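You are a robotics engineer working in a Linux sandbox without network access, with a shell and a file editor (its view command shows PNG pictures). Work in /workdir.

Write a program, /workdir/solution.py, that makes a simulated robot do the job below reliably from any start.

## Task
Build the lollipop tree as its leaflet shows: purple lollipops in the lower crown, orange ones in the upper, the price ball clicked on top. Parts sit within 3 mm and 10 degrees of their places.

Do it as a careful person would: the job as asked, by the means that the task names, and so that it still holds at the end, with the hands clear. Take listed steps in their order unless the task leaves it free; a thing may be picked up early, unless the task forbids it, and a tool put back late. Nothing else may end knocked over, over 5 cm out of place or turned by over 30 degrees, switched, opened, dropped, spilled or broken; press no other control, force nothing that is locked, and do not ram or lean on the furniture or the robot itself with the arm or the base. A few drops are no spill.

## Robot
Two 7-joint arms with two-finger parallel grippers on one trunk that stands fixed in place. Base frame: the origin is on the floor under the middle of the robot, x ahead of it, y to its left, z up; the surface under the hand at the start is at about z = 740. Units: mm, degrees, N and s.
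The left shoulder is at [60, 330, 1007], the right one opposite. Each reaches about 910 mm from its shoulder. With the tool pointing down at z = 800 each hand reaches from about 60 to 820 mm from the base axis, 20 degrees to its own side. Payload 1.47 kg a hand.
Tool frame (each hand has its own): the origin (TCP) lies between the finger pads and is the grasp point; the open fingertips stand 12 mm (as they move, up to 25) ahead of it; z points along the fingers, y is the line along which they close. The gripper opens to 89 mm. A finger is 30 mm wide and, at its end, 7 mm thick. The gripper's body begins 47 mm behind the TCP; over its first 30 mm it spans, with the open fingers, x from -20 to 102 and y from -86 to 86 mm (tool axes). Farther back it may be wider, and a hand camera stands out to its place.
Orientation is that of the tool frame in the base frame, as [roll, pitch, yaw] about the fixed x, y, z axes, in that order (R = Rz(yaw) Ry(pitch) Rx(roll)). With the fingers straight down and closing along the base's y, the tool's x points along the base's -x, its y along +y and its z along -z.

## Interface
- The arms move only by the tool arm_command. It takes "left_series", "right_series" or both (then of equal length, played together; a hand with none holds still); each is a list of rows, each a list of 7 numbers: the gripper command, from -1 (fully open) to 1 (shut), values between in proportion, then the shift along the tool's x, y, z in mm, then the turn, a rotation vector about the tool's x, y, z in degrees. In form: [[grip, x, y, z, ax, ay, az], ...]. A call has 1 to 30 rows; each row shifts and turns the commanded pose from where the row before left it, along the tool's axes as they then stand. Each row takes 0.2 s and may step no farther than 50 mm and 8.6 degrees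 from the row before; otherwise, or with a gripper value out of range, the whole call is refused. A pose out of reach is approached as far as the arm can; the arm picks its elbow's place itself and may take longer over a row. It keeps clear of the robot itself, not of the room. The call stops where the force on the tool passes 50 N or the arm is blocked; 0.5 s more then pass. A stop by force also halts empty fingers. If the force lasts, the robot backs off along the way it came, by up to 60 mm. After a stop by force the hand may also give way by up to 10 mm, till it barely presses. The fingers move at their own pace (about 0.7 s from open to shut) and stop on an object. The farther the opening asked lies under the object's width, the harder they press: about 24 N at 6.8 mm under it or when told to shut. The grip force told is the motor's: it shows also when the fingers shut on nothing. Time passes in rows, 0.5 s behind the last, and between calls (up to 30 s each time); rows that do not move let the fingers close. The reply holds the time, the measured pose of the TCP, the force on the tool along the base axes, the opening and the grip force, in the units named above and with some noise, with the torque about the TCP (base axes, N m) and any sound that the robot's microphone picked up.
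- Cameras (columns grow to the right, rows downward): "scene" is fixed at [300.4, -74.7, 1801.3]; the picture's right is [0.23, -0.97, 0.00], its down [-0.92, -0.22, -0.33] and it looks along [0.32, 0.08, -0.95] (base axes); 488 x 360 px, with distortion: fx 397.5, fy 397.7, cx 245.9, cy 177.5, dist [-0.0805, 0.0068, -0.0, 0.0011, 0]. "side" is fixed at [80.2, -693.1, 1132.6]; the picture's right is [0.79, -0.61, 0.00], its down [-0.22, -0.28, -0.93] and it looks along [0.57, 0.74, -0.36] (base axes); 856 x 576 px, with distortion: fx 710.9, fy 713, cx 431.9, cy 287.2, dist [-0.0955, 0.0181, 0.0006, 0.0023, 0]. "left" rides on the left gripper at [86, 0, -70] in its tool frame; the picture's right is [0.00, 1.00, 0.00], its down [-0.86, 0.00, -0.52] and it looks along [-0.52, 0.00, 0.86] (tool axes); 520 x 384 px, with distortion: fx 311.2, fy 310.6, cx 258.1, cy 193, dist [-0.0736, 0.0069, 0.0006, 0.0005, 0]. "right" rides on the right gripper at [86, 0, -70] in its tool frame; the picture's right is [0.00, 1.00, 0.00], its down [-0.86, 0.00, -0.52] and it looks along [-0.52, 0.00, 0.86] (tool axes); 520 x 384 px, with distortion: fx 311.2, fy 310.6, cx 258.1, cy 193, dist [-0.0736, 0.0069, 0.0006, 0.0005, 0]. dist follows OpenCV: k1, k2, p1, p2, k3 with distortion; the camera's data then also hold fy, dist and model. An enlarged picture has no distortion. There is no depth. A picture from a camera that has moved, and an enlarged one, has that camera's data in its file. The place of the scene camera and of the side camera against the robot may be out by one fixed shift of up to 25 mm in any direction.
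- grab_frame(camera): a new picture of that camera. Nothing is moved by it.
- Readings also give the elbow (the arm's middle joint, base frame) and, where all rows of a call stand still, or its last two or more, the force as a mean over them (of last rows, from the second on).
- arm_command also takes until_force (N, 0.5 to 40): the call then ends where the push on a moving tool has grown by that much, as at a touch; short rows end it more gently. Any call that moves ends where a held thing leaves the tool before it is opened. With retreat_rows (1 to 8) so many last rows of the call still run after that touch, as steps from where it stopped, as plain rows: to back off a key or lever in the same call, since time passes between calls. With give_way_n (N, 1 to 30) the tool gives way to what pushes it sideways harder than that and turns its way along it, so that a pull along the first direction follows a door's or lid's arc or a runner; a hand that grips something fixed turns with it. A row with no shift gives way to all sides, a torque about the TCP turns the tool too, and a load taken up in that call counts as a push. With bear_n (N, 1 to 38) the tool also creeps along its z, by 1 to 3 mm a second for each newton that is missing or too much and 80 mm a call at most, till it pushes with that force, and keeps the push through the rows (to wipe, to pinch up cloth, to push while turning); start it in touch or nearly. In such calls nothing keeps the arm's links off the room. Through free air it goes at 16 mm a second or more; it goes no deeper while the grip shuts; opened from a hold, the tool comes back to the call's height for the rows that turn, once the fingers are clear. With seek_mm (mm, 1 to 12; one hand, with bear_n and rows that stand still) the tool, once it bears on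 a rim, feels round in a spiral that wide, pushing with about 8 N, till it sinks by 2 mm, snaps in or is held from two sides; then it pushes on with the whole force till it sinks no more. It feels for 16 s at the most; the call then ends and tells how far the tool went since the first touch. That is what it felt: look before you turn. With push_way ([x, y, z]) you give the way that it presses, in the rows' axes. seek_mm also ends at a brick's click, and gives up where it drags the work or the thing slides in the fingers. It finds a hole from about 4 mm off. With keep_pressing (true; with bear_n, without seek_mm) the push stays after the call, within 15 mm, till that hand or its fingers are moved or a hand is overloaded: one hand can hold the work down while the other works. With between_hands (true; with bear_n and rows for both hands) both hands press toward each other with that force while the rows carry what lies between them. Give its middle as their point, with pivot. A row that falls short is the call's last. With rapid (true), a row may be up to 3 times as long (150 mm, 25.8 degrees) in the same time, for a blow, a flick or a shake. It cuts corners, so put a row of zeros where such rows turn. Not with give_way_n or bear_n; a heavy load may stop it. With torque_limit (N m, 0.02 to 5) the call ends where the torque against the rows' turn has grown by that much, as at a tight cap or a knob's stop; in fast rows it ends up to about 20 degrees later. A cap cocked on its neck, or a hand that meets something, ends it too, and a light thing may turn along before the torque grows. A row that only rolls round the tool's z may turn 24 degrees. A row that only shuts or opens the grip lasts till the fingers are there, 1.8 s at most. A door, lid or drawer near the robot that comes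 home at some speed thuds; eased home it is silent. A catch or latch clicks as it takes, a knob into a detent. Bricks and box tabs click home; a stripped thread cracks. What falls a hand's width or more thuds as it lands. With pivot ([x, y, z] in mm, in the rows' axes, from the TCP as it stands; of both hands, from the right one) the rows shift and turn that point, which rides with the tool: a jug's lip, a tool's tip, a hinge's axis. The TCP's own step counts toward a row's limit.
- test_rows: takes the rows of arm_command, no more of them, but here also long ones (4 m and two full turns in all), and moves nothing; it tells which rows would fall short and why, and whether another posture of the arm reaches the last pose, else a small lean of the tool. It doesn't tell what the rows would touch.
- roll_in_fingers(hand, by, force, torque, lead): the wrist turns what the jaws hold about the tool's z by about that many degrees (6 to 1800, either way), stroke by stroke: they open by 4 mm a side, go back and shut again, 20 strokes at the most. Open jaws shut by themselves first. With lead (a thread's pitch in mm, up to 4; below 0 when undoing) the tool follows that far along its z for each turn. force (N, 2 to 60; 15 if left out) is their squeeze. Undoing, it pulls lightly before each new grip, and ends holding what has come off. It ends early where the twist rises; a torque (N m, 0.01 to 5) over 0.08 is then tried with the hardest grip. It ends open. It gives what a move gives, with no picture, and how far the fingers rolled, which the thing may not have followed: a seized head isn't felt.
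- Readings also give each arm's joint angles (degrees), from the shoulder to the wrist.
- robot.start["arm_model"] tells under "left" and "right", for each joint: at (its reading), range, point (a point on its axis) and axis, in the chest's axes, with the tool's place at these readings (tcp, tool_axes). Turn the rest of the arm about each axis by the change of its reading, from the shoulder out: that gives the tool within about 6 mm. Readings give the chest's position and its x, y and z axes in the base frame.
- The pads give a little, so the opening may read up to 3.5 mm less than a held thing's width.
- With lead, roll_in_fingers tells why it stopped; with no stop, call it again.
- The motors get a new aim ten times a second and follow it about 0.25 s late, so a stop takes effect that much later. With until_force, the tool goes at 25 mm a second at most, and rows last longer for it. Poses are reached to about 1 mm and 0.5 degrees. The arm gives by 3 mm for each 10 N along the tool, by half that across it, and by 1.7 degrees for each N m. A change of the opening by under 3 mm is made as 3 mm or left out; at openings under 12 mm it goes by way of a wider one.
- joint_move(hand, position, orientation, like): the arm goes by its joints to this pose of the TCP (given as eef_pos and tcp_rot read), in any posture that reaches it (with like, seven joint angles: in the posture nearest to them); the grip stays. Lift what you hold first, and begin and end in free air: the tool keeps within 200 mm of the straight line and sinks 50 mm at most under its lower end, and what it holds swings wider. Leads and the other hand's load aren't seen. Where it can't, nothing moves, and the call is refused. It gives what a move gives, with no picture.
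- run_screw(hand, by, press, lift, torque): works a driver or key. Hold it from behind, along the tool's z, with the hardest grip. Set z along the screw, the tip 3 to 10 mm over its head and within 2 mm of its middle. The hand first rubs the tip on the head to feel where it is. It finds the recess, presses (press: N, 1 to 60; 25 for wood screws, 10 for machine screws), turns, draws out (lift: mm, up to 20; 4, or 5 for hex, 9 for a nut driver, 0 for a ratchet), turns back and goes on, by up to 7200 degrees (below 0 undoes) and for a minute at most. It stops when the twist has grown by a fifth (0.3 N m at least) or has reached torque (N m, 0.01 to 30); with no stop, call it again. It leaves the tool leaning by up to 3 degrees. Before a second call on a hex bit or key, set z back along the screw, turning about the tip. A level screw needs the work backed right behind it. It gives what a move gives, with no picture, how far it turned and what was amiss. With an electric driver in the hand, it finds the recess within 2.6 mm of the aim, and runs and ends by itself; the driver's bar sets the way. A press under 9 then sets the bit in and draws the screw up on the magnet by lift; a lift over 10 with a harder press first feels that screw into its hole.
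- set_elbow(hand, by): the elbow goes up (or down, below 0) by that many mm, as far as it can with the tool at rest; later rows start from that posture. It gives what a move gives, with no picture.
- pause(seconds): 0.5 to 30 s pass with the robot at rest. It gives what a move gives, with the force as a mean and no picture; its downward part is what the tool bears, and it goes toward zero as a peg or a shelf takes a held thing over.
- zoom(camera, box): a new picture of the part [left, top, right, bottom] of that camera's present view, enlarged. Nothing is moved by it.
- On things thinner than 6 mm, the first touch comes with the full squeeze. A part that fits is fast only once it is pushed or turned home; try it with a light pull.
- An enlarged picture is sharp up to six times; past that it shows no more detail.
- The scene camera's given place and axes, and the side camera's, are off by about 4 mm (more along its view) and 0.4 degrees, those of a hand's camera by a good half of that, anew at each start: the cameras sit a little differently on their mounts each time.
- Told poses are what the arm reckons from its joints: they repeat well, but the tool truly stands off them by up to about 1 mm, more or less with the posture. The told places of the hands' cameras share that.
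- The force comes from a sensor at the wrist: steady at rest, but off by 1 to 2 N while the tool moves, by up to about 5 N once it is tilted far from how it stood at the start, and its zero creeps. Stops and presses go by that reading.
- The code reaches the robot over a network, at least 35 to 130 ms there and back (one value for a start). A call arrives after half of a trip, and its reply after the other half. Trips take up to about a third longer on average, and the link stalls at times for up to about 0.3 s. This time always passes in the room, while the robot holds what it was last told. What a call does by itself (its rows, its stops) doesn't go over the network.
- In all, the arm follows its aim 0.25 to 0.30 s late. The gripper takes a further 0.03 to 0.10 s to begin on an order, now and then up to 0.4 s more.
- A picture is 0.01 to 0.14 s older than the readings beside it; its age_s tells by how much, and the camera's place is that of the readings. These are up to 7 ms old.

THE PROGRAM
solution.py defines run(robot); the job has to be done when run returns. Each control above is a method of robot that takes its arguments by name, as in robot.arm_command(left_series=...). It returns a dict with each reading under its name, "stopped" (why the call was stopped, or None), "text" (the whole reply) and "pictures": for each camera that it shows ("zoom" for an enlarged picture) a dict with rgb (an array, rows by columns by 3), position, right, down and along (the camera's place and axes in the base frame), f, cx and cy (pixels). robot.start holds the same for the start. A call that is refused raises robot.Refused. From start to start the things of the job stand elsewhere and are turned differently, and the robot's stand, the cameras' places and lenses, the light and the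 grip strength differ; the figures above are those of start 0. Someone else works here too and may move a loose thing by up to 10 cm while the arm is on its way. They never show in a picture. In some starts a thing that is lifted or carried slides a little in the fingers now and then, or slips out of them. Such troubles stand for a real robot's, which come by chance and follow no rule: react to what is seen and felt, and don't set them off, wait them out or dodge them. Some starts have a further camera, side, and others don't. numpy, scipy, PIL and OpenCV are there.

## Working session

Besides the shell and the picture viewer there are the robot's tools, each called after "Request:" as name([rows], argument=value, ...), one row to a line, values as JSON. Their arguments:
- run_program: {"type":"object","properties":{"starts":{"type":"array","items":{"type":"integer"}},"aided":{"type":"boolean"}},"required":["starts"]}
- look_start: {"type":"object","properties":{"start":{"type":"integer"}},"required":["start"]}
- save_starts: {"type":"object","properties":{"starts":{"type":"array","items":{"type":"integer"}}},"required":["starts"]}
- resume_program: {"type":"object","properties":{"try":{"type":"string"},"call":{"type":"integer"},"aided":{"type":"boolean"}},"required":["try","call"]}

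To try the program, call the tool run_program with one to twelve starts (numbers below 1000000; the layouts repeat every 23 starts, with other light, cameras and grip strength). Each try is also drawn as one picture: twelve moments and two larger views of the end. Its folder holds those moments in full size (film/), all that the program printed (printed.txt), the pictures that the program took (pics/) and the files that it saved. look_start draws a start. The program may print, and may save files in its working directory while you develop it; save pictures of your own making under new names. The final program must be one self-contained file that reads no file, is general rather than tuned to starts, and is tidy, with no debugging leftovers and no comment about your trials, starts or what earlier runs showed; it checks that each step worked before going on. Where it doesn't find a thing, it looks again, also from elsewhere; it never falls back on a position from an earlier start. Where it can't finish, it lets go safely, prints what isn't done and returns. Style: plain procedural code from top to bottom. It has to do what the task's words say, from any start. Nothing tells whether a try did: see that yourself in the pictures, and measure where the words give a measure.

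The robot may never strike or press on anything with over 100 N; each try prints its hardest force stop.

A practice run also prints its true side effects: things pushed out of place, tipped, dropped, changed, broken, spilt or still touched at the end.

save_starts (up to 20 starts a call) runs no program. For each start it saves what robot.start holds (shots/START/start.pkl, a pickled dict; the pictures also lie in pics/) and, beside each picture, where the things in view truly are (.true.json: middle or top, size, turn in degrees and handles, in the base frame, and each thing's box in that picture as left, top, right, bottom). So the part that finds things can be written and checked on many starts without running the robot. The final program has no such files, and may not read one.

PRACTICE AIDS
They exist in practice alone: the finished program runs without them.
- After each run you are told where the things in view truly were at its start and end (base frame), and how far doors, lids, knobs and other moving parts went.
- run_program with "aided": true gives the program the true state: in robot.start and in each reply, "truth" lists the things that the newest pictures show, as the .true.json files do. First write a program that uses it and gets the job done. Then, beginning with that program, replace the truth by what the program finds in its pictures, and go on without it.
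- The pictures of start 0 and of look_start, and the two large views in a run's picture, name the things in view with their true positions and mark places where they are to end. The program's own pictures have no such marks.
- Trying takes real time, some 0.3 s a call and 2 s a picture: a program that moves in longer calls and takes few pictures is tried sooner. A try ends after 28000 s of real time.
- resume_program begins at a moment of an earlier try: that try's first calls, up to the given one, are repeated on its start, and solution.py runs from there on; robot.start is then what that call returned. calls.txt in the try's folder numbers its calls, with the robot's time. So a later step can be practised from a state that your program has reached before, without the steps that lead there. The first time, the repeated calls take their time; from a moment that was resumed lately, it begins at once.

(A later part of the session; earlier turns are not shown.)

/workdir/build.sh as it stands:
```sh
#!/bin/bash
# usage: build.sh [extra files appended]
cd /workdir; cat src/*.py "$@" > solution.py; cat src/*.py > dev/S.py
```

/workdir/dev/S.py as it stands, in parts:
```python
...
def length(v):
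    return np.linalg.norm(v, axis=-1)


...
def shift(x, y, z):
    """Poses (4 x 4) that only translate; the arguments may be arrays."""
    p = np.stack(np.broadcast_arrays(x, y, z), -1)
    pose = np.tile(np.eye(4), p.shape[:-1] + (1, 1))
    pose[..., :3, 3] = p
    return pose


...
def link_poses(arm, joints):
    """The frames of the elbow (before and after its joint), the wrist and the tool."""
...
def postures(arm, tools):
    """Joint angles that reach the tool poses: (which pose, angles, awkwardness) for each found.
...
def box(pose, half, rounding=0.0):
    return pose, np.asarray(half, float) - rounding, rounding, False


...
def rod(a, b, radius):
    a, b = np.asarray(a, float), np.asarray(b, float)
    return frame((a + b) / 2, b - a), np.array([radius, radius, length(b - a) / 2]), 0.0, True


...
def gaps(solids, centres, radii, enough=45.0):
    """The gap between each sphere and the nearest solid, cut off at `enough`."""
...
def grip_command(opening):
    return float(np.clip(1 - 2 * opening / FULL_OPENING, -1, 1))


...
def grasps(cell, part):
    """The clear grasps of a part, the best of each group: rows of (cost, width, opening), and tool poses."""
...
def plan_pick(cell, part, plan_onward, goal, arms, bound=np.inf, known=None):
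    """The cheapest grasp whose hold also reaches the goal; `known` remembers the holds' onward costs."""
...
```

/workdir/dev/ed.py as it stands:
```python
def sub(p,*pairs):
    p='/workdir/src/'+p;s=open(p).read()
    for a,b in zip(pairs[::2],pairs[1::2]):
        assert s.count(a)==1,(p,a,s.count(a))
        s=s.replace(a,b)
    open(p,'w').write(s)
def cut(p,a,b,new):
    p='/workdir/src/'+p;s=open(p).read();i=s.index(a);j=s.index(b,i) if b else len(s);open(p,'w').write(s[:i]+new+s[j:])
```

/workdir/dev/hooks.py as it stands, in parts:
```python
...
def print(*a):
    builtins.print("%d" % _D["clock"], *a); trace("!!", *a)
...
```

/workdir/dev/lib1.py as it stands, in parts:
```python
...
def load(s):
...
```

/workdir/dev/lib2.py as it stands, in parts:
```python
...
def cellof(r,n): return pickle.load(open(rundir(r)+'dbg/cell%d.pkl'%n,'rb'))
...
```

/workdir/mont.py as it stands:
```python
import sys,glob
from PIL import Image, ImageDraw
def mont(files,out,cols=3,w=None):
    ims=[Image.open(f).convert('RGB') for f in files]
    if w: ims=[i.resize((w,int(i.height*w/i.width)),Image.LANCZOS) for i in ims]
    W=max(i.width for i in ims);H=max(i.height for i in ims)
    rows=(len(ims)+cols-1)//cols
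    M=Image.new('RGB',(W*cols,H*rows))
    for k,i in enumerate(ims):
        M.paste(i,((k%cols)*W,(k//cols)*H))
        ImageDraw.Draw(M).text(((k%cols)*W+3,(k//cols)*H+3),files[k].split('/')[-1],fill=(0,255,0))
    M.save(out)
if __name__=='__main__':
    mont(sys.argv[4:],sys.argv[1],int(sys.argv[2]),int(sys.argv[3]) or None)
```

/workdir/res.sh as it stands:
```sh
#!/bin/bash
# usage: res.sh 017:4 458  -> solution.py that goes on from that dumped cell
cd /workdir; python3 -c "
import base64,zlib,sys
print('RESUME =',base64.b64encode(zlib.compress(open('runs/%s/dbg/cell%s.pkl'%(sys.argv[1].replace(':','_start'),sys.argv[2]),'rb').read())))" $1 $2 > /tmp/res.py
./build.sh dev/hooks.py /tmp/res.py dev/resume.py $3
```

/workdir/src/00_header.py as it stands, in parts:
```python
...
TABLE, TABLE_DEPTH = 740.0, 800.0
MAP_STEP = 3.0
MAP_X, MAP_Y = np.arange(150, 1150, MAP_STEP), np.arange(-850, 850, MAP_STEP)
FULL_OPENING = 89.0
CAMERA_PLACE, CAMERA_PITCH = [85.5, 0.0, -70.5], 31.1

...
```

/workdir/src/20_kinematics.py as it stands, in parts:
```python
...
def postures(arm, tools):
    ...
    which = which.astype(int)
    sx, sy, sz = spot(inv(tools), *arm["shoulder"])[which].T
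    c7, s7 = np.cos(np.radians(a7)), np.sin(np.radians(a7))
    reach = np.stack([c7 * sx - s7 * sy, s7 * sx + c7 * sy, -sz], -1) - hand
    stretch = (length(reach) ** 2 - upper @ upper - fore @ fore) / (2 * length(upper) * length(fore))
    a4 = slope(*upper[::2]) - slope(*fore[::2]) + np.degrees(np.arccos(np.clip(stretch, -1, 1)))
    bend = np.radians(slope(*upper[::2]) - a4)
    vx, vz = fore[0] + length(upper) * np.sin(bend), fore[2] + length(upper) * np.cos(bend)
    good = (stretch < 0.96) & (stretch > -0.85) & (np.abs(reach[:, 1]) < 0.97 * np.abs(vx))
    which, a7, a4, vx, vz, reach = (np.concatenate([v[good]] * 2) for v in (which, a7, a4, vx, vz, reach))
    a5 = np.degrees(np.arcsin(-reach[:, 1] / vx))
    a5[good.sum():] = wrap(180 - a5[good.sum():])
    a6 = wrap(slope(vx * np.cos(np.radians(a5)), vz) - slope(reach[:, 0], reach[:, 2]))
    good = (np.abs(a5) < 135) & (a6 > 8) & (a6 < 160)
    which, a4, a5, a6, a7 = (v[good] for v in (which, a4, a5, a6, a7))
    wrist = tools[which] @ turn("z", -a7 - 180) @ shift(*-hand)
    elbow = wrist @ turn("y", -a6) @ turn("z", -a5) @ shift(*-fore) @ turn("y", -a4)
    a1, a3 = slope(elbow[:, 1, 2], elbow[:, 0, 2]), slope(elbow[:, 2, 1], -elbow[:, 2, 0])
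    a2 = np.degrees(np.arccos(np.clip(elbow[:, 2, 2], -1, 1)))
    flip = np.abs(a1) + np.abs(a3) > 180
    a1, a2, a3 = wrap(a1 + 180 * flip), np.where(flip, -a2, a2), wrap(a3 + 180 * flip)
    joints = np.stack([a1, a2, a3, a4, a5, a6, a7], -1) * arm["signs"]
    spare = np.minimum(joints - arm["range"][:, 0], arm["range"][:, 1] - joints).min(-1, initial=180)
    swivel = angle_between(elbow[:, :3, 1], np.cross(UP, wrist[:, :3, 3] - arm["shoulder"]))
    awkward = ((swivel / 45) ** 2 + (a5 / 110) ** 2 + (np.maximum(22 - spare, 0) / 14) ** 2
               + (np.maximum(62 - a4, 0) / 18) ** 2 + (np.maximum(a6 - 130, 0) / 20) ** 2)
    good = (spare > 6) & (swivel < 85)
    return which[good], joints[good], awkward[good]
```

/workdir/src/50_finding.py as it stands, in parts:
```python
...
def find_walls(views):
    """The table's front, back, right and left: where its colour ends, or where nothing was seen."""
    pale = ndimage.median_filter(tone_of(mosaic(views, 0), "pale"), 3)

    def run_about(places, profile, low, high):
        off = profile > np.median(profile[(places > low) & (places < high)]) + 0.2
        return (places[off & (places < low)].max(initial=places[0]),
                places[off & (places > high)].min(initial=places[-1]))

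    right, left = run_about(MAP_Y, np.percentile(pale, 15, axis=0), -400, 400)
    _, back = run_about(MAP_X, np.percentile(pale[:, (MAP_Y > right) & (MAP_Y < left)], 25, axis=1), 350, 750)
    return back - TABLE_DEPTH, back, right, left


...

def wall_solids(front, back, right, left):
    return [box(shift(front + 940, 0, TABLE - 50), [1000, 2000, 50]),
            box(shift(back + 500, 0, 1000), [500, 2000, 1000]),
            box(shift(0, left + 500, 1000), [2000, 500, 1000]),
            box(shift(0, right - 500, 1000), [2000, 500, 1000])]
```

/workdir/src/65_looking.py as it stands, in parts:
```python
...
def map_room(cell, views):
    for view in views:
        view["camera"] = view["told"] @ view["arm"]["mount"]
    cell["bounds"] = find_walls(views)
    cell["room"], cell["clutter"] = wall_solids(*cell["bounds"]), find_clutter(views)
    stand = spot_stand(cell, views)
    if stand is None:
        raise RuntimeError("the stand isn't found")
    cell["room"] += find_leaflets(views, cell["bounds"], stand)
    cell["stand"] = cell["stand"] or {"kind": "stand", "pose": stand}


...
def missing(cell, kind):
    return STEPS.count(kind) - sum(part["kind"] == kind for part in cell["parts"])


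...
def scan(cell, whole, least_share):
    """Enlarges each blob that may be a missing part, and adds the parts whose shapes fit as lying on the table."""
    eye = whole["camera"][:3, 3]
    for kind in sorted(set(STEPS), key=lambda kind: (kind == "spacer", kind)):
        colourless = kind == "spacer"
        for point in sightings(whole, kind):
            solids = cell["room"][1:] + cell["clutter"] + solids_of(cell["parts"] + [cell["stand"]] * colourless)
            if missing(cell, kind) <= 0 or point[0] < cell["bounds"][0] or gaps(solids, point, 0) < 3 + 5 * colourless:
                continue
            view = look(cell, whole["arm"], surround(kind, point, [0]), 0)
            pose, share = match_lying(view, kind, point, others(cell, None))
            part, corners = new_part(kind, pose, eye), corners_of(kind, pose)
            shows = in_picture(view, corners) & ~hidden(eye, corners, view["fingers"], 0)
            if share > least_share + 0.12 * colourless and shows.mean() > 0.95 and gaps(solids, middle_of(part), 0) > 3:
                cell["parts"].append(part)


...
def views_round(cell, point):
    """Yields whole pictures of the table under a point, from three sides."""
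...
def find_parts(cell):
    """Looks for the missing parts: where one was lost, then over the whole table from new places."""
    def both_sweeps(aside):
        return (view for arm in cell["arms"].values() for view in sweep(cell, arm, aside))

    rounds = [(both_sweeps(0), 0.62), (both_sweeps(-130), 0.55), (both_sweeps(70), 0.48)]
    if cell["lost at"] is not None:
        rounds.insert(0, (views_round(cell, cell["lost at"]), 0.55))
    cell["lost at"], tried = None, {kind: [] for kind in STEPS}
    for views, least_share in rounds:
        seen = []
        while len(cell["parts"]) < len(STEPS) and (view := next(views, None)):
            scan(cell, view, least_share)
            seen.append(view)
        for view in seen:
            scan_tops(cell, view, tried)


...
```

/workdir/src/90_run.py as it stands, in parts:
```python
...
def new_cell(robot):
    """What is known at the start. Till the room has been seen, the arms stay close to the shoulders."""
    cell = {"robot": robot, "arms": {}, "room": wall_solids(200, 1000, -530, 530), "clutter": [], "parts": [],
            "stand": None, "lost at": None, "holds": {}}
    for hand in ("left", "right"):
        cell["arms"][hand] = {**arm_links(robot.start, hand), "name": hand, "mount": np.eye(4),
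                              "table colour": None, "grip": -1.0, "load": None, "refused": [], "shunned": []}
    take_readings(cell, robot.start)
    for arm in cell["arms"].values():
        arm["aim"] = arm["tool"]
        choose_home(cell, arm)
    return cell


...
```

Request:
run_program(starts=[21,44,67,28])

```text
start 21: the program ran to its end; ended at 485 s after 277 calls; force stops 0; side effects: none; picture: runs/024_start21/film.png
truly, at the start (base frame, mm): black tree stand middle [475.0, 3.0, 817.0], turned -59.0 degrees; wide crown middle [720.0, 20.0, 761.0], turned 4.0 degrees; lollipop middle [626.0, 426.0, 748.0], turned 67.0 degrees; lollipop middle [651.0, 353.0, 748.0], turned -44.0 degrees; lollipop middle [762.0, 333.0, 748.0], turned -152.0 degrees; lollipop middle [436.0, -344.0, 748.0], turned -79.0 degrees; lollipop middle [616.0, -66.0, 748.0], turned 29.0 degrees; narrow crown middle [696.0, -223.0, 761.0], turned 36.0 degrees; lollipop middle [407.0, 142.0, 748.0], turned -156.0 degrees; lollipop middle [715.0, 159.0, 748.0], turned 172.0 degrees; lollipop middle [496.0, -356.0, 766.0], turned 87.0 degrees; lollipop middle [855.0, -242.0, 748.0], turned 134.0 degrees; lollipop middle [428.0, -190.0, 748.0], turned -179.0 degrees; white spacer middle [387.0, 278.0, 755.0], turned 87.0 degrees; red price ball middle [552.0, -418.0, 764.0], turned 93.0 degrees; wooden lollipop rack middle [540.0, -235.0, 756.0], turned -90.0 degrees
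truly, at the end (base frame, mm): black tree stand middle [409.0, 0.0, 817.0], turned -58.0 degrees; wide crown middle [406.0, 1.0, 781.0], turned 157.0 degrees; lollipop middle [626.0, 426.0, 748.0], turned 67.0 degrees; lollipop middle [651.0, 353.0, 748.0], turned -44.0 degrees; lollipop middle [762.0, 333.0, 748.0], turned -152.0 degrees; lollipop middle [392.0, -337.0, 748.0], turned -79.0 degrees; lollipop middle [616.0, -66.0, 748.0], turned 29.0 degrees; narrow crown middle [412.0, -1.0, 853.0], turned 158.0 degrees; lollipop middle [407.0, 142.0, 748.0], turned -156.0 degrees; lollipop middle [715.0, 159.0, 748.0], turned 172.0 degrees; lollipop middle [436.0, -383.0, 748.0], turned -115.0 degrees; lollipop middle [855.0, -242.0, 748.0], turned 134.0 degrees; lollipop middle [428.0, -190.0, 748.0], turned -179.0 degrees; white spacer middle [410.0, 0.0, 817.0], turned -59.0 degrees; red price ball middle [952.0, -347.0, 757.0], turned -76.0 degrees; wooden lollipop rack middle [540.0, 255.0, 756.0], turned -90.0 degrees
297 Trying again: the price ball slipped out of the fingers
402 Trying again: the price ball can't be taken where it seems to lie
422 Trying again: the price ball can't be taken where it seems to lie
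422 Trying again: the price ball can't be taken where it seems to lie
422 Trying again: the price ball can't be taken where it seems to lie
422 Trying again: the price ball can't be taken where it seems to lie
484 Not done: price ball, purple lollipop, purple lollipop, purple lollipop, purple lollipop, purple lollipop, orange lollipop, orange lollipop, orange lollipop, orange lollipop, orange lollipop

start 44: the program ran to its end; ended at 1590 s after 1260 calls; force stops 0; side effects: lolly orange is still touched; picture: runs/024_start44/film.png
truly, at the start (base frame, mm): black tree stand middle [475.0, 3.0, 817.0], turned -59.0 degrees; wide crown middle [720.0, 20.0, 761.0], turned 4.0 degrees; lollipop middle [626.0, 426.0, 748.0], turned 67.0 degrees; lollipop middle [651.0, 353.0, 748.0], turned -44.0 degrees; lollipop middle [762.0, 333.0, 748.0], turned -152.0 degrees; lollipop middle [436.0, -344.0, 748.0], turned -79.0 degrees; lollipop middle [616.0, -66.0, 748.0], turned 29.0 degrees; narrow crown middle [696.0, -223.0, 761.0], turned 36.0 degrees; lollipop middle [407.0, 142.0, 748.0], turned -156.0 degrees; lollipop middle [715.0, 159.0, 748.0], turned 172.0 degrees; lollipop middle [496.0, -356.0, 766.0], turned 87.0 degrees; lollipop middle [855.0, -242.0, 748.0], turned 134.0 degrees; lollipop middle [428.0, -190.0, 748.0], turned -179.0 degrees; white spacer middle [387.0, 278.0, 755.0], turned 87.0 degrees; red price ball middle [552.0, -418.0, 764.0], turned 93.0 degrees; wooden lollipop rack middle [540.0, -235.0, 756.0], turned -90.0 degrees
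truly, at the end (base frame, mm): black tree stand middle [475.0, 4.0, 817.0], turned -59.0 degrees; wide crown middle [480.0, 4.0, 781.0], turned 14.0 degrees; lollipop middle [533.0, 18.0, 805.0], turned 30.0 degrees; lollipop middle [437.0, -42.0, 805.0], turned 91.0 degrees; lollipop middle [421.0, 25.0, 805.0], turned 174.0 degrees; lollipop middle [480.0, 62.0, 805.0], turned 56.0 degrees; lollipop middle [507.0, -47.0, 805.0], turned 138.0 degrees; narrow crown middle [478.0, 2.0, 853.0], turned 157.0 degrees; lollipop middle [512.0, -12.0, 883.0], turned 70.0 degrees; lollipop middle [501.0, 33.0, 883.0], turned -44.0 degrees; lollipop middle [472.0, -35.0, 883.0], turned -21.0 degrees; lollipop middle [99.0, 92.0, 748.0], turned -144.0 degrees; lollipop middle [456.0, 37.0, 883.0], turned 74.0 degrees; white spacer middle [475.0, 3.0, 817.0], turned 86.0 degrees; red price ball middle [475.0, 4.0, 906.0], turned 126.0 degrees; wooden lollipop rack middle [540.0, 255.0, 756.0], turned -90.0 degrees
745 Trying again: the orange lollipop slipped out of the fingers
845 Trying again: the orange lollipop can't be taken where it seems to lie
1034 Trying again: the orange lollipop isn't where it was
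1583 Trying again: the orange lollipop can't be taken where it seems to lie
1589 Not done: orange lollipop

start 67: the program ran to its end; ended at 829 s after 563 calls; force stops 0; side effects: none; picture: runs/024_start67/film.png
truly, at the start (base frame, mm): black tree stand middle [475.0, 3.0, 817.0], turned -59.0 degrees; wide crown middle [720.0, 19.0, 761.0], turned 4.0 degrees; lollipop middle [626.0, 426.0, 748.0], turned 67.0 degrees; lollipop middle [651.0, 353.0, 748.0], turned -44.0 degrees; lollipop middle [762.0, 332.0, 748.0], turned -152.0 degrees; lollipop middle [436.0, -344.0, 748.0], turned -79.0 degrees; lollipop middle [616.0, -66.0, 748.0], turned 29.0 degrees; narrow crown middle [696.0, -223.0, 761.0], turned 36.0 degrees; lollipop middle [407.0, 142.0, 748.0], turned -156.0 degrees; lollipop middle [715.0, 159.0, 748.0], turned 172.0 degrees; lollipop middle [496.0, -357.0, 766.0], turned 87.0 degrees; lollipop middle [855.0, -242.0, 748.0], turned 134.0 degrees; lollipop middle [428.0, -190.0, 748.0], turned -179.0 degrees; white spacer middle [387.0, 278.0, 755.0], turned 87.0 degrees; red price ball middle [552.0, -418.0, 764.0], turned 93.0 degrees; wooden lollipop rack middle [540.0, -235.0, 756.0], turned -90.0 degrees
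truly, at the end (base frame, mm): black tree stand middle [475.0, 3.0, 817.0], turned -59.0 degrees; wide crown middle [479.0, 4.0, 781.0], turned 9.0 degrees; lollipop middle [502.0, -50.0, 805.0], turned 101.0 degrees; lollipop middle [484.0, 61.0, 805.0], turned 111.0 degrees; lollipop middle [533.0, 12.0, 805.0], turned -7.0 degrees; lollipop middle [422.0, 30.0, 805.0], turned 106.0 degrees; lollipop middle [433.0, -39.0, 805.0], turned 15.0 degrees; narrow crown middle [478.0, 2.0, 853.0], turned 153.0 degrees; lollipop middle [510.0, -15.0, 883.0], turned 66.0 degrees; lollipop middle [468.0, -35.0, 883.0], turned 143.0 degrees; lollipop middle [503.0, 31.0, 883.0], turned 129.0 degrees; lollipop middle [436.0, -3.0, 883.0], turned 42.0 degrees; lollipop middle [458.0, 39.0, 883.0], turned 41.0 degrees; white spacer middle [475.0, 3.0, 817.0], turned -63.0 degrees; red price ball middle [475.0, 3.0, 906.0], turned 147.0 degrees; wooden lollipop rack middle [540.0, 255.0, 756.0], turned -90.0 degrees
828 The tree is built.

start 28: the program ran to its end; ended at 716 s after 515 calls; force stops 0; side effects: none; picture: runs/024_start28/film.png
truly, at the start (base frame, mm): black tree stand middle [691.0, -58.0, 817.0], turned 166.0 degrees; wide crown middle [755.0, 364.0, 761.0], turned 67.0 degrees; lollipop middle [700.0, 184.0, 748.0], turned -51.0 degrees; lollipop middle [436.0, 235.0, 748.0], turned 53.0 degrees; lollipop middle [601.0, 101.0, 748.0], turned 168.0 degrees; lollipop middle [507.0, -162.0, 748.0], turned 159.0 degrees; lollipop middle [376.0, -230.0, 748.0], turned 33.0 degrees; narrow crown middle [685.0, -231.0, 761.0], turned -116.0 degrees; lollipop middle [728.0, 72.0, 748.0], turned -104.0 degrees; lollipop middle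 [357.0, 18.0, 748.0], turned 173.0 degrees; lollipop middle [632.0, -461.0, 748.0], turned -156.0 degrees; lollipop middle [537.0, -9.0, 748.0], turned 21.0 degrees; lollipop middle [862.0, -323.0, 748.0], turned 67.0 degrees; white spacer middle [627.0, 402.0, 755.0], turned 159.0 degrees; red price ball middle [470.0, -466.0, 764.0], turned -59.0 degrees; wooden lollipop rack middle [540.0, 205.0, 756.0], turned -90.0 degrees
truly, at the end (base frame, mm): black tree stand middle [691.0, -58.0, 817.0], turned 166.0 degrees; wide crown middle [695.0, -56.0, 781.0], turned 25.0 degrees; lollipop middle [663.0, -109.0, 805.0], turned 77.0 degrees; lollipop middle [745.0, -32.0, 805.0], turned 41.0 degrees; lollipop middle [684.0, 1.0, 805.0], turned 162.0 degrees; lollipop middle [633.0, -46.0, 805.0], turned 153.0 degrees; lollipop middle [732.0, -101.0, 805.0], turned -172.0 degrees; narrow crown middle [693.0, -55.0, 853.0], turned -119.0 degrees; lollipop middle [710.0, -23.0, 883.0], turned 10.0 degrees; lollipop middle [730.0, -65.0, 883.0], turned 78.0 degrees; lollipop middle [696.0, -97.0, 883.0], turned -178.0 degrees; lollipop middle [664.0, -29.0, 883.0], turned 28.0 degrees; lollipop middle [656.0, -74.0, 883.0], turned 128.0 degrees; white spacer middle [691.0, -58.0, 817.0], turned 25.0 degrees; red price ball middle [691.0, -58.0, 906.0], turned -21.0 degrees; wooden lollipop rack middle [540.0, 205.0, 756.0], turned -90.0 degrees
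715 The tree is built.
```

```bash
cd /workdir && python3 dev/one.py 024:21; awk -F/ '$1>=275 && $1<=300' runs/024_start21/trace.txt | cut -c1-200; echo; awk -F/ '$1>=725 && $1<=746' runs/024_start44/trace.txt | cut -c1-200; python3 dev/one.py 024:44 700 2000 | cut -c1-100 | head -40; grep -l "slipped" runs/*/printed.txt
```

```text
109/86 propped orange lollipop [726.0 8.0 752.9] 0.33 #1
124/94 propped orange lollipop [531.0 -361.0 752.9] 0.95 #2
124/94 wid l c1.2 [715 19] w30/42 a-48 S S.. out1.9 seen.87,0.0,0d
181/125 spa l c1.3 [387 278] a-48 S REF S S.. out0.0 seen.00,0.1,0d
227/155 nar l c1.7 [ 699 -221] w12/24 a-32 S.. out0.1 seen.96,0.2,0d
270/182 pri r c0.3 [ 551 -418] w35/47 a-15 S <stopped (right hand): the held thing left the tool; the comm> !297  ball slipped out of the fingers!
324/214 propped price ball [693.0 -472.0 770.1] 0.46 #50
337/221 propped price ball [729.0 -469.0 770.1] 0.00 #51
349/228 propped price ball [690.0 -526.0 770.1] 0.27 #52
363/235 propped price ball [732.0 -529.0 770.1] 0.00 #53
377/242 propped price ball [696.0 -457.0 770.1] 0.51 #54
402/261 pri NOPLAN !402 t be taken where it seems to lie!
422/265 pri NOPLAN !422 t be taken where it seems to lie!
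422/267 pri NOPLAN !422 t be taken where it seems to lie!
422/269 pri NOPLAN !422 t be taken where it seems to lie!
422/271 pri NOPLAN !422 t be taken where it seems to lie! !484 orange lollipop, orange lollipop!
277/183  leg left [-20.7 -28.0 -4.3 127.5 16.4 88.3 66.0] [0.0 -0.1 -0.0 0.2 0.1 -0.0 0.0]
281/186  leg right [-6.8 1.2 -3.3 136.1 -1.3 27.6 3.0] [-6.7 0.2 6.7 -0.3 -0.1 0.5 0.2]
281/187 confirm price ball 0.99 [0.9 -0.2 0.2] #48
281/187 pick r c0.3 at [ 551 -418] w35/47 a-15 sk-0 o[ 0. 10.] roll0
295/193 hold 0.95 [0.3 0.3 -0.4] 0.25 #49
295/193 seat 0.00 [40.7 -8.2 2.8 130.3 -0.5 43.0 3.0]
297/194   < joint_move stopped (right hand): the held thing left the tool; the commanded pose is now the measured one 
297/194  leg right [40.7 -8.2 2.8 130.3 -0.5 43.0 3.0] [-39.3 7.1 0.9 4.0 1.5 -11.1 -2.2]
297/194 !! Trying again: the price ball slipped out of the fingers
298/195  leg right [5.4 -25.9 0.0 142.8 0.0 32.0 0.0] [-0.1 0.0 0.1 -0.0 -0.2 0.1 0.2]

736/464 hold 0.95 [0.6 0.4 -0.0] 0.09 #201
739/465  leg right [-4.0 52.9 9.9 59.9 27.1 41.8 -60.0] [0.3 0.1 -0.5 0.0 0.7 -0.1 -0.4]
743/466  leg right [20.8 -3.8 9.9 91.7 0.6 95.6 48.0] [-0.2 0.0 0.3 0.0 -0.2 -0.1 0.0]
745/467   < joint_move stopped (right hand): the held thing left the tool; the commanded pose is now the measured one thud, thud, thud
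745/467  leg right [80.0 4.9 -26.2 131.4 -19.3 76.5 153.0] [-5.0 -1.9 4.6 -1.2 -1.2 -0.3 -3.7]
745/467 !! Trying again: the orange lollipop slipped out of the fingers
 seen.80,1.5,3d
703/452 ora r LAYING c4.0 [ 880 -218] a-120 <stopped (right hand): the held thing left the tool; the
776/485 propped orange lollipop [630.0 -562.0 752.9] 0.07 #202
788/492 propped orange lollipop [558.0 -658.0 752.9] 0.31 #203
802/499 propped orange lollipop [540.0 -655.0 752.9] 0.00 #204
845/537 propped orange lollipop [509.0 166.5 752.9] 0.30 #205
845/537 ora NOPLAN !845 t be taken where it seems to lie!
902/606 propped orange lollipop [537.0 -646.0 752.9] 0.34 #206
915/613 propped orange lollipop [618.0 -553.0 752.9] 0.07 #207
1015/714 propped orange lollipop [508.1 164.7 752.9] 0.16 #208
1015/714 ora cf.37#209 !1034 ange lollipop isn't where it was!
1091/789 propped orange lollipop [537.0 -646.0 752.9] 0.00 #210
1103/796 propped orange lollipop [615.0 -553.0 752.9] 0.03 #211
1199/896 propped orange lollipop [537.0 -646.0 752.9] 0.38 #212
1211/903 propped orange lollipop [615.0 -553.0 752.9] 0.04 #213
1253/947 propped orange lollipop [555.0 -646.0 752.9] 0.00 #214
1295/983 propped orange lollipop [486.0 5.0 752.9] 0.19 #215
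1333/1020 propped orange lollipop [534.0 -646.0 752.9] 0.00 #216
1345/1027 propped orange lollipop [615.0 -553.0 752.9] 0.11 #217
1358/1034 propped orange lollipop [552.0 -646.0 752.9] 0.00 #218
1430/1106 propped orange lollipop [492.0 5.0 752.9] 0.26 #219
1468/1143 propped orange lollipop [537.0 -646.0 752.9] 0.00 #220
1480/1150 propped orange lollipop [618.0 -553.0 752.9] 0.16 #221
1583/1252 propped orange lollipop [509.2 167.4 752.9] 0.15 #222
1583/1252 ora NOPLAN !1583 t be taken where it seems to lie! !1589 Not done: orange lollipop!
runs/017_start6/printed.txt
runs/017_start7/printed.txt
runs/021_start21/printed.txt
runs/024_start21/printed.txt
runs/024_start44/printed.txt
```

```bash
cd /workdir && python3 mont.py /tmp/o.png 2 700 runs/024_start21/film/11_* runs/024_start44/film/11_*
```

```text
(no output)
```

View /tmp/o.png

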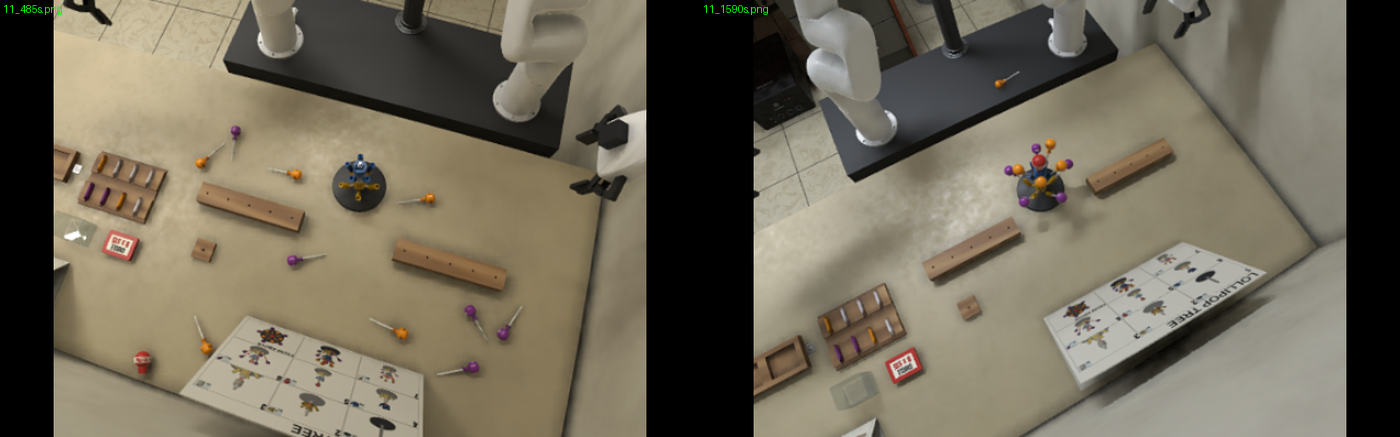

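```bash
cd /workdir/dev && cat > /tmp/t.py <<'EOF'
import sys; sys.path.insert(0,'/workdir/dev')
from lib2 import *
c=cellof('024:21',261); print(c['bounds'])
p=[p for p in c['parts'] if p['kind']=='price ball'][0]; print(p['pose'])
a=c['arms']['right']; print(a['shoulder'],length(a['upper']),length(a['fore']),a['hand'],a['range'])
for dx in (0,-10,-20,-30,-40,-60):
    q=dict(p,pose=shift(dx,0,0)@p['pose']); c2=dict(c,parts=[x for x in c['parts'] if x is not p]+[q])
    rows,tools=grasps(c2,q); w,j,k=postures(a,tools)
    pl=plan_pick(c2,q,lambda *_:(1,),None,[a])
    print(dx,length(q['pose'][:3,3]-a['shoulder']),len(rows),len(set(w)),k.min(initial=99),pl and (pl['cost'],pl['joints']))
EOF
python3 /tmp/t.py
```

```text
(np.float64(196.0), np.float64(996.0), np.float64(-841.0), np.float64(596.0))
[[  -0.07    0.33   -0.94  944.33]
 [  -0.03   -0.94   -0.33 -349.85]
 [  -1.      0.      0.08  757.8 ]
 [   0.      0.      0.      1.  ]]
[  59.9 -330.  1006.9] 297.71363584234695 351.16234011518725 [-75.92   0.   246.79] [[-175.  175.]
 [-116.  118.]
 [-175.  175.]
 [  -3.  181.]
 [-175.  175.]
 [ -95.  178.]
 [-175.  175.]]
0 919.0529871436819 56 0 99.0 None
-10 909.4337812537364 65 0 99.0 None
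-20 899.8228780116746 77 7 1.0656391987446268 (np.float64(3.2390263368176795), array([-11.94,  60.06,  16.68,  64.54,  59.36,  11.56, -84.  ]))
-30 890.2205463259972 82 12 0.5540841377199017 (np.float64(3.0176355909694528), array([-10.8 ,  58.12,  12.86,  65.79,  37.03,  15.97, -60.  ]))
-40 880.6270665887469 96 16 0.15862076824386656 (np.float64(2.9196783879649493), array([ -8.65,  57.19,   8.05,  62.93,  24.25,  24.83, 135.  ]))
-60 861.4678456124693 117 24 0.04762718336545141 (np.float64(2.8841923123597386), array([ -7.27,  56.08,   5.42,  60.58,  16.04,  34.05, -36.  ]))
```

```bash
cd /workdir && python3 - <<'EOF'
import sys; sys.path.insert(0,'dev')
from ed import *
sub('20_kinematics.py','stretch < 0.96','stretch < 0.997','(a6 > 8)','(a6 > -35)',
'''(np.maximum(a6 - 130, 0) / 20) ** 2)''','''(np.maximum(a6 - 130, 0) / 20) ** 2
               + 5 * ((a6 < 8) | (a4 < 39)))''')
EOF
./build.sh dev/hooks.py; python3 /tmp/t.py | tail -6; python3 -c "
import numpy as np
print(np.degrees(np.arctan2(52.5,293)+np.arctan2(77.5,342.5)+np.arccos(.96)))"; python3 mont.py /tmp/o.png 2 700 start0/pics/000_side.png $(ls runs/024_start44/pics/00[1-9]_left.png | head -1)  $(ls runs/024_start44/pics/00[1-9]_left.png | sed -n 3p) $(ls runs/024_start44/pics/01[0-9]_right.png | sed -n 3p)
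```

```text
0 919.0529871436819 56 1 8.551939314053822 None
-10 909.4337812537364 65 8 6.153111647583437 (np.float64(3.198524191238103), array([-12.47,  62.71,  18.25,  61.1 ,  51.78,  11.66, -78.  ]))
-20 899.8228780116746 77 11 1.0656391987446268 (np.float64(3.0008829031920747), array([-10.29,  60.72,  12.38,  61.29,  34.13,  17.63, -57.  ]))
-30 890.2205463259972 82 15 0.5540841377199017 (np.float64(2.9694738527523192), array([ -9.29,  60.25,   9.55,  57.83,  20.1 ,  26.64, 138.  ]))
-40 880.6270665887469 96 17 0.15862076824386656 (np.float64(2.9196783879649493), array([ -8.65,  57.19,   8.05,  62.93,  24.25,  24.83, 135.  ]))
-60 861.4678456124693 117 28 0.04762718336545141 (np.float64(2.8841923123597386), array([ -7.27,  56.08,   5.42,  60.58,  16.04,  34.05, -36.  ]))
39.16873895193399
```

View /tmp/o.png

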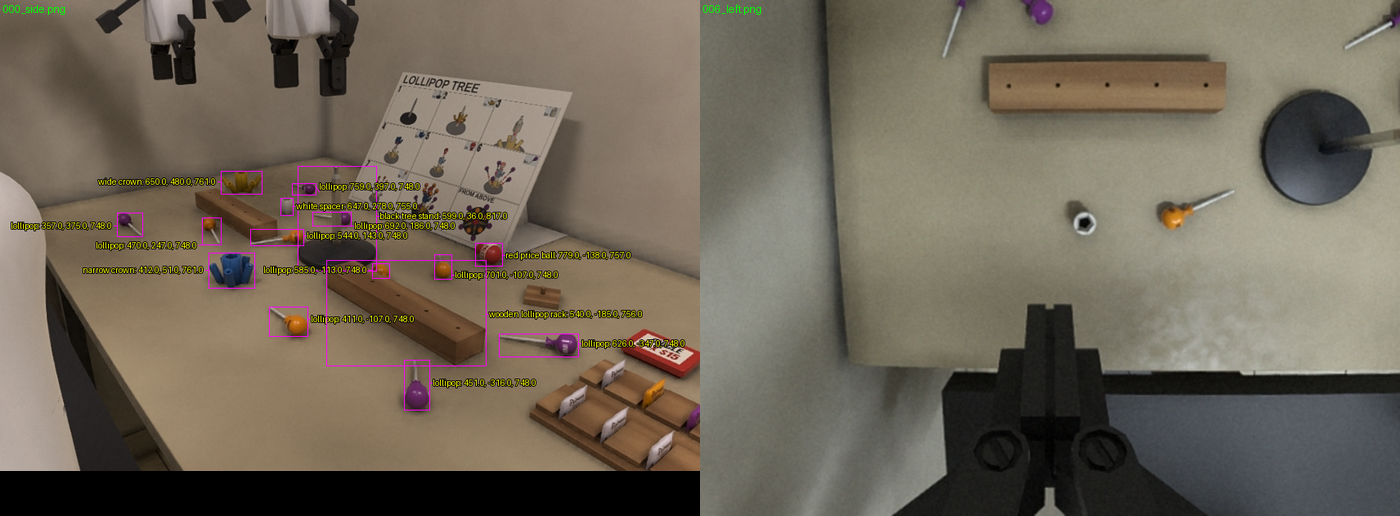

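```bash
cd /workdir && cp old/src_c/20_kinematics.py src/ && ./build.sh dev/hooks.py && ls runs/024_start44/pics | head -8; python3 mont.py /tmp/o.png 1 976 runs/024_start44/pics/000_scene.png
```

```text
000_left.json
000_left.png
000_right.json
000_right.png
000_scene.json
000_scene.png
000_side.json
000_side.png
```

View /tmp/o.png

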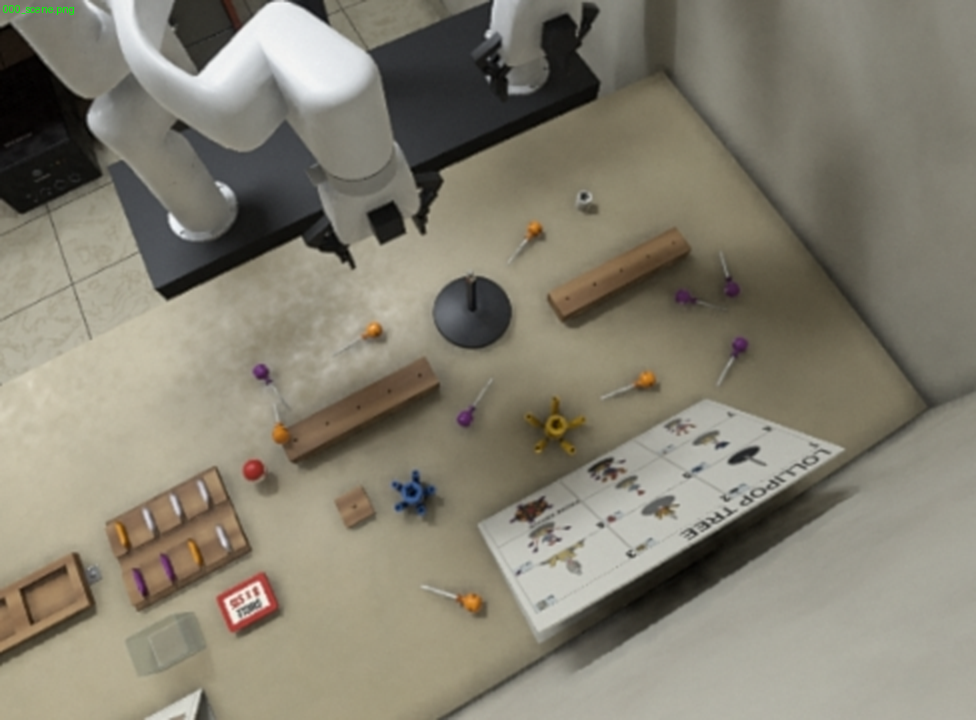

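```bash
cd /workdir && python3 - <<'EOF'
import json,numpy as np,cv2
from PIL import Image
import glob
j=json.load(open('runs/024_start44/pics/000_scene.json'))
K=np.array([[j['f'],0,j['cx']],[0,j['fy'],j['cy']],[0,0,1]])
def bp(u,v,z=740):
    x,y=cv2.undistortPoints(np.array([[[u,v]]],float),K,np.array(j['dist'],float))[0,0]
    d=x*np.array(j['right'])+y*np.array(j['down'])+j['along'];p=np.array(j['position']);return (p+d*(z-p[2])/d[2]).round()
for u,v in ((108,167),(157,290),(598,82),(203,208),(515,70),(665,72)): print(bp(u/2,v/2))
print(Image.open(glob.glob('runs/024_start44/film/11_*')[0]).size)
s=488/592
for u,v in ((957,50),(1000,84),(1068,40)): print(bp((u-754)*s,v*s))
EOF
```

```text
[-139. -465.  740.]
[ 164. -463.  740.]
[165. 464. 740.]
[  48. -331.  740.]
[ 58. 334. 740.]
[207. 598. 740.]
(640, 400)
[-94.   4. 740.]
[100.  67. 740.]
[ 52. 344. 740.]
```

```bash
cd /workdir && python3 - <<'EOF'
import sys; sys.path.insert(0,'dev')
from ed import *
sub('00_header.py','np.arange(150, 1150, MAP_STEP)','np.arange(-30, 1150, MAP_STEP)')
sub('50_finding.py','np.percentile(pale, 15, axis=0)','np.percentile(pale[MAP_X >= 150], 15, axis=0)')
cut('50_finding.py','def wall_solids',None,'''def room_solids(back, right, left):
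    """The table, level with the robot's plate; the walls; the arms' feet and the robot's mast."""
    return [box(shift(860, 0, TABLE - 50), [1000, 2000, 50]), box(shift(back + 500, 0, 1000), [500, 2000, 1000]),
            box(shift(0, left + 500, 1000), [2000, 500, 1000]), box(shift(0, right - 500, 1000), [2000, 500, 1000]),
            *(rod([x, y, TABLE], [x, y, top], radius) for x, y, top, radius in ROBOT_COLUMNS)]
''')
sub('00_header.py','''FULL_OPENING = 89.0
''','''ROBOT_COLUMNS = [(60, 330, 870, 65), (60, -330, 870, 65), (-95, 0, 1800, 45)]
FULL_OPENING = 89.0
''')
sub('65_looking.py','wall_solids(*cell["bounds"])','room_solids(*cell["bounds"][1:])',
'''            if missing(cell, kind) <= 0 or point[0] < cell["bounds"][0] or gaps(solids, point, 0) < 3 + 5 * colourless:
''','''            borne = point[0] > cell["bounds"][0] or (abs(point[1]) < 260 and eye[0] < cell["bounds"][0])
            if missing(cell, kind) <= 0 or not borne or gaps(solids, point, 0) < 3 + 5 * colourless:
''',
'''where one was lost, then over the whole table from new places."""''','''where one was lost, then over the whole table and the robot's plate."""''',
'''    rounds = [(both_sweeps(0), 0.62), (both_sweeps(-130), 0.55), (both_sweeps(70), 0.48)]
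''','''    rounds = [(both_sweeps(0), 0.62), (both_sweeps(-130), 0.55), (views_round(cell, [80, 0]), 0.6),
              (both_sweeps(70), 0.52)]
''')
sub('90_run.py','wall_solids(200, 1000, -530, 530)','room_solids(1000, -530, 530)')
EOF
cat > /tmp/x.py <<'EOF'
def survey(cell):
    cell["room"] = room_solids(*cell["bounds"][1:]) + cell["room"][4:]
    cell["parts"] = [p for p in cell["parts"] if p["seated"]]
    cell["lost at"] = np.array([300., 0, 800])
    for arm in cell["arms"].values():
        arm["aim"] = arm["tool"]; arm["grip"] = grip_command(arm["opening"])
EOF
./res.sh 024:44 452 /tmp/x.py
```

```text
(no output)
```

Request:
resume_program(try="024_start44", call=467)

```text
start 44: the program ran to its end; ended at 1257 s after 496 calls; force stops 0; side effects: lolly orange on the floor; picture: runs/025_start44/film.png
truly, at the start (base frame, mm): black tree stand middle [475.0, 3.0, 817.0], turned -59.0 degrees; wide crown middle [720.0, 20.0, 761.0], turned 4.0 degrees; lollipop middle [626.0, 426.0, 748.0], turned 67.0 degrees; lollipop middle [651.0, 353.0, 748.0], turned -44.0 degrees; lollipop middle [762.0, 333.0, 748.0], turned -152.0 degrees; lollipop middle [436.0, -344.0, 748.0], turned -79.0 degrees; lollipop middle [616.0, -66.0, 748.0], turned 29.0 degrees; narrow crown middle [696.0, -223.0, 761.0], turned 36.0 degrees; lollipop middle [407.0, 142.0, 748.0], turned -156.0 degrees; lollipop middle [715.0, 159.0, 748.0], turned 172.0 degrees; lollipop middle [496.0, -356.0, 766.0], turned 87.0 degrees; lollipop middle [855.0, -242.0, 748.0], turned 134.0 degrees; lollipop middle [428.0, -190.0, 748.0], turned -179.0 degrees; white spacer middle [387.0, 278.0, 755.0], turned 87.0 degrees; red price ball middle [552.0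, -418.0, 764.0], turned 93.0 degrees; wooden lollipop rack middle [540.0, -235.0, 756.0], turned -90.0 degrees
truly, at the end (base frame, mm): black tree stand middle [475.0, 4.0, 817.0], turned -59.0 degrees; wide crown middle [479.0, 4.0, 781.0], turned 13.0 degrees; lollipop middle [533.0, 17.0, 805.0], turned 29.0 degrees; lollipop middle [437.0, -42.0, 805.0], turned 105.0 degrees; lollipop middle [421.0, 26.0, 805.0], turned 173.0 degrees; lollipop middle [480.0, 62.0, 805.0], turned 56.0 degrees; lollipop middle [506.0, -47.0, 805.0], turned 137.0 degrees; narrow crown middle [478.0, 2.0, 853.0], turned 156.0 degrees; lollipop middle [511.0, -13.0, 883.0], turned 71.0 degrees; lollipop middle [501.0, 33.0, 883.0], turned -43.0 degrees; lollipop middle [471.0, -36.0, 883.0], turned -16.0 degrees; lollipop middle [-191.0, -279.0, 8.0], turned 116.0 degrees; lollipop middle [455.0, 37.0, 883.0], turned 73.0 degrees; white spacer middle [475.0, 3.0, 817.0], turned 85.0 degrees; red price ball middle [475.0, 4.0, 906.0], turned 126.0 degrees; wooden lollipop rack middle [540.0, 255.0, 756.0], turned -90.0 degrees
811 Trying again: the orange lollipop can't be taken where it seems to lie
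893 Trying again: the orange lollipop can't be taken where it seems to lie
1002 Trying again: the orange lollipop isn't where it was
1025 Trying again: the right arm finds no clear way
1071 Trying again: the orange lollipop can't be taken where it seems to lie
1223 Trying again: the orange lollipop isn't where it was
1256 Not done: orange lollipop
```

```bash
cd /workdir/dev && python3 one.py 025:44 | cut -c1-120; cat > hs.py <<'EOF'
from lib2 import *
import re
H=[];LEGS=[]
for R in sum([glob.glob('/workdir/runs/%s_start*/'%a) for a in sys.argv[1:]],[]):
    cs=sorted(glob.glob(R+'dbg/cell*.pkl'))
    if not cs: continue
    c=pickle.load(open(cs[0],'rb'));q={};held=False;t0=0
    for l in open(R+'trace.txt'):
        t=int(l.split('/')[0]);w=l.split()
        if w[1]=='pick': held=True;n=0
        if w[1] in('out','lay','!!') and held: held=False;LEGS.append(n)
        if w[1]=='leg':
            a,b=[np.array(x.split(),float) for x in re.findall(r'\[(.*?)\]',l)]
            if held:
                n+=1
                P=link_poses(c['arms'][w[2]],np.linspace(q[w[2]],a,12))[3][:,:3,3]; dt=max(t-t0-.7,.6)
                for p,v in zip(P[1:],length(np.diff(P,axis=0))/(dt/11)): H.append((p[2]-740,p[0],v,dt/11))
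            q[w[2]]=a+b
        t0=t
H=np.array(H);print('carries',len(LEGS),np.bincount(LEGS),'s each',H[:,3].sum()/len(LEGS))
for k,b in ((0,[0,100,150,200,250,300,350,400,500,900]),(1,[0,200,250,300,350,400,500,1000]),(2,[0,50,100,150,200,300,400,900])):
    print(b,(np.histogram(H[:,k],b,weights=H[:,3])[0]/H[:,3].sum()).round(2))
EOF
python3 hs.py 023 024 019; grep -h -B3 -A1 "left the tool\|slipped" ../runs/017_start[67]/trace.txt | cut -c1-140
```

```text
 <thud, thud>
811/68 propped orange lollipop [508.1 166.2 752.9] 0.37 #1
811/68 ora NOPLAN !811 t be taken where it seems to lie!
852/113 propped orange lollipop [486.0 2.0 752.9] 0.34 #2
893/150 propped orange lollipop [507.9 164.5 752.9] 0.18 #3
893/150 ora NOPLAN !893 t be taken where it seems to lie!
937/197 propped orange lollipop [483.0 -1.0 752.9] 0.14 #4
981/235 propped orange lollipop [508.4 165.4 752.9] 0.12 #5
981/235 ora cf.04#6 !1002 ange lollipop isn't where it was! REF REF REF REF REF REF REF REF !1025 the right arm finds no
1071/301 propped orange lollipop [508.0 165.4 752.9] 0.37 #7
1071/301 ora NOPLAN !1071 t be taken where it seems to lie!
1114/348 propped orange lollipop [483.0 -1.0 752.9] 0.14 #8
1152/386 propped orange lollipop [534.0 -646.0 752.9] 0.00 #9
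1163/393 propped orange lollipop [618.0 -553.0 752.9] 0.10 #10
1175/400 propped orange lollipop [552.0 -646.0 752.9] 0.00 #11
1215/443 propped orange lollipop [519.6 99.6 752.9] 0.60 #12
1215/443 ora cf.36#13 !1223 ange lollipop isn't where it was! seen.28,-0.1,6d#16 seen.03,-0.0,1d#19 !1256 Not done: oran
carries 188 [  1  37 123  23   3   1] s each 3.707446808510637
[0, 100, 150, 200, 250, 300, 350, 400, 500, 900] [0.   0.24 0.26 0.22 0.11 0.08 0.04 0.03 0.  ]
[0, 200, 250, 300, 350, 400, 500, 1000] [0.   0.   0.   0.02 0.07 0.27 0.64]
[0, 50, 100, 150, 200, 300, 400, 900] [0.14 0.32 0.23 0.14 0.12 0.04 0.01]
215/158  leg left [45.9 50.0 -0.2 65.6 1.4 41.9 -3.0] [-0.6 0.0 1.1 -0.1 -1.2 0.1 0.3]
215/159 confirm price ball 0.99 [-0.6 1.5 0.3] #44
215/159 pick l c0.3 at [ 603 -233] w35/47 a-23 sk-0 o[ 0. 10.] roll-0
227/164   < arm_command stopped in row 9 (left hand): the held thing left the tool; the commanded pose is now the measured one 
227/164 !! Trying again: the price ball slipped out of the fingers
229/165  leg left [45.9 29.0 0.0 78.6 -0.0 41.2 -0.0] [-1.0 -0.0 1.3 0.3 -0.9 -0.2 0.3]
--
680/482  leg right [-14.1 -4.3 47.3 138.7 -16.1 42.4 -90.0] [2.0 0.1 -2.0 -0.1 -0.5 0.1 0.5]
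680/483 confirm orange lollipop 0.95 [0.1 -0.0 0.1] #193
680/483 pick r c1.9 at [ 436 -138] w25/37 a-68 sk-0 o[ 8. 17.] roll-0
691/488   < arm_command stopped in row 10 (right hand): the held thing left the tool; the commanded pose is now the measured one 
691/488 !! Trying again: the orange lollipop slipped out of the fingers
693/489  leg right [28.3 -42.0 0.0 153.4 0.0 37.5 0.0] [-0.4 -0.1 0.3 0.2 0.5 -0.2 -0.6]
```

```bash
cd /workdir/dev && python3 lib2.py 025:44 1 12 6 13 16; grep REFUSED ../runs/025_start44/trace.txt | cut -c1-130
```

```text
1015/255 REFUSED right [36.2 -3.7 14.3 82.8 -6.2 103.2 5.6] [93.4 19.0 -16.5 106.4 -63.5 57.8 87.0]
1017/256 REFUSED right [60.9 7.7 3.1 94.5 -35.2 80.7 46.7] [93.4 19.0 -16.5 106.4 -63.5 57.8 87.0]
1019/257 REFUSED right [74.8 13.4 -4.1 100.3 -49.9 69.6 67.0] [93.4 19.0 -16.5 106.4 -63.5 57.8 87.0]
1020/258 REFUSED right [84.5 11.6 -9.7 101.9 -55.2 67.8 72.3] [93.4 19.0 -16.5 106.4 -63.5 57.8 87.0]
1021/259 REFUSED right [99.9 5.9 -19.6 105.3 -60.0 67.9 75.1] [93.4 19.0 -16.5 106.4 -63.5 57.8 87.0]
1022/260 REFUSED right [105.8 8.9 -26.8 103.6 -58.8 66.2 75.3] [93.4 19.0 -16.5 106.4 -63.5 57.8 87.0]
1024/261 REFUSED right [122.5 6.6 -43.3 100.4 -56.1 69.5 69.4] [93.4 19.0 -16.5 106.4 -63.5 57.8 87.0]
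1025/262 REFUSED right [105.4 12.7 -27.1 103.2 -60.4 64.3 78.4] [93.4 19.0 -16.5 106.4 -63.5 57.8 87.0]
```

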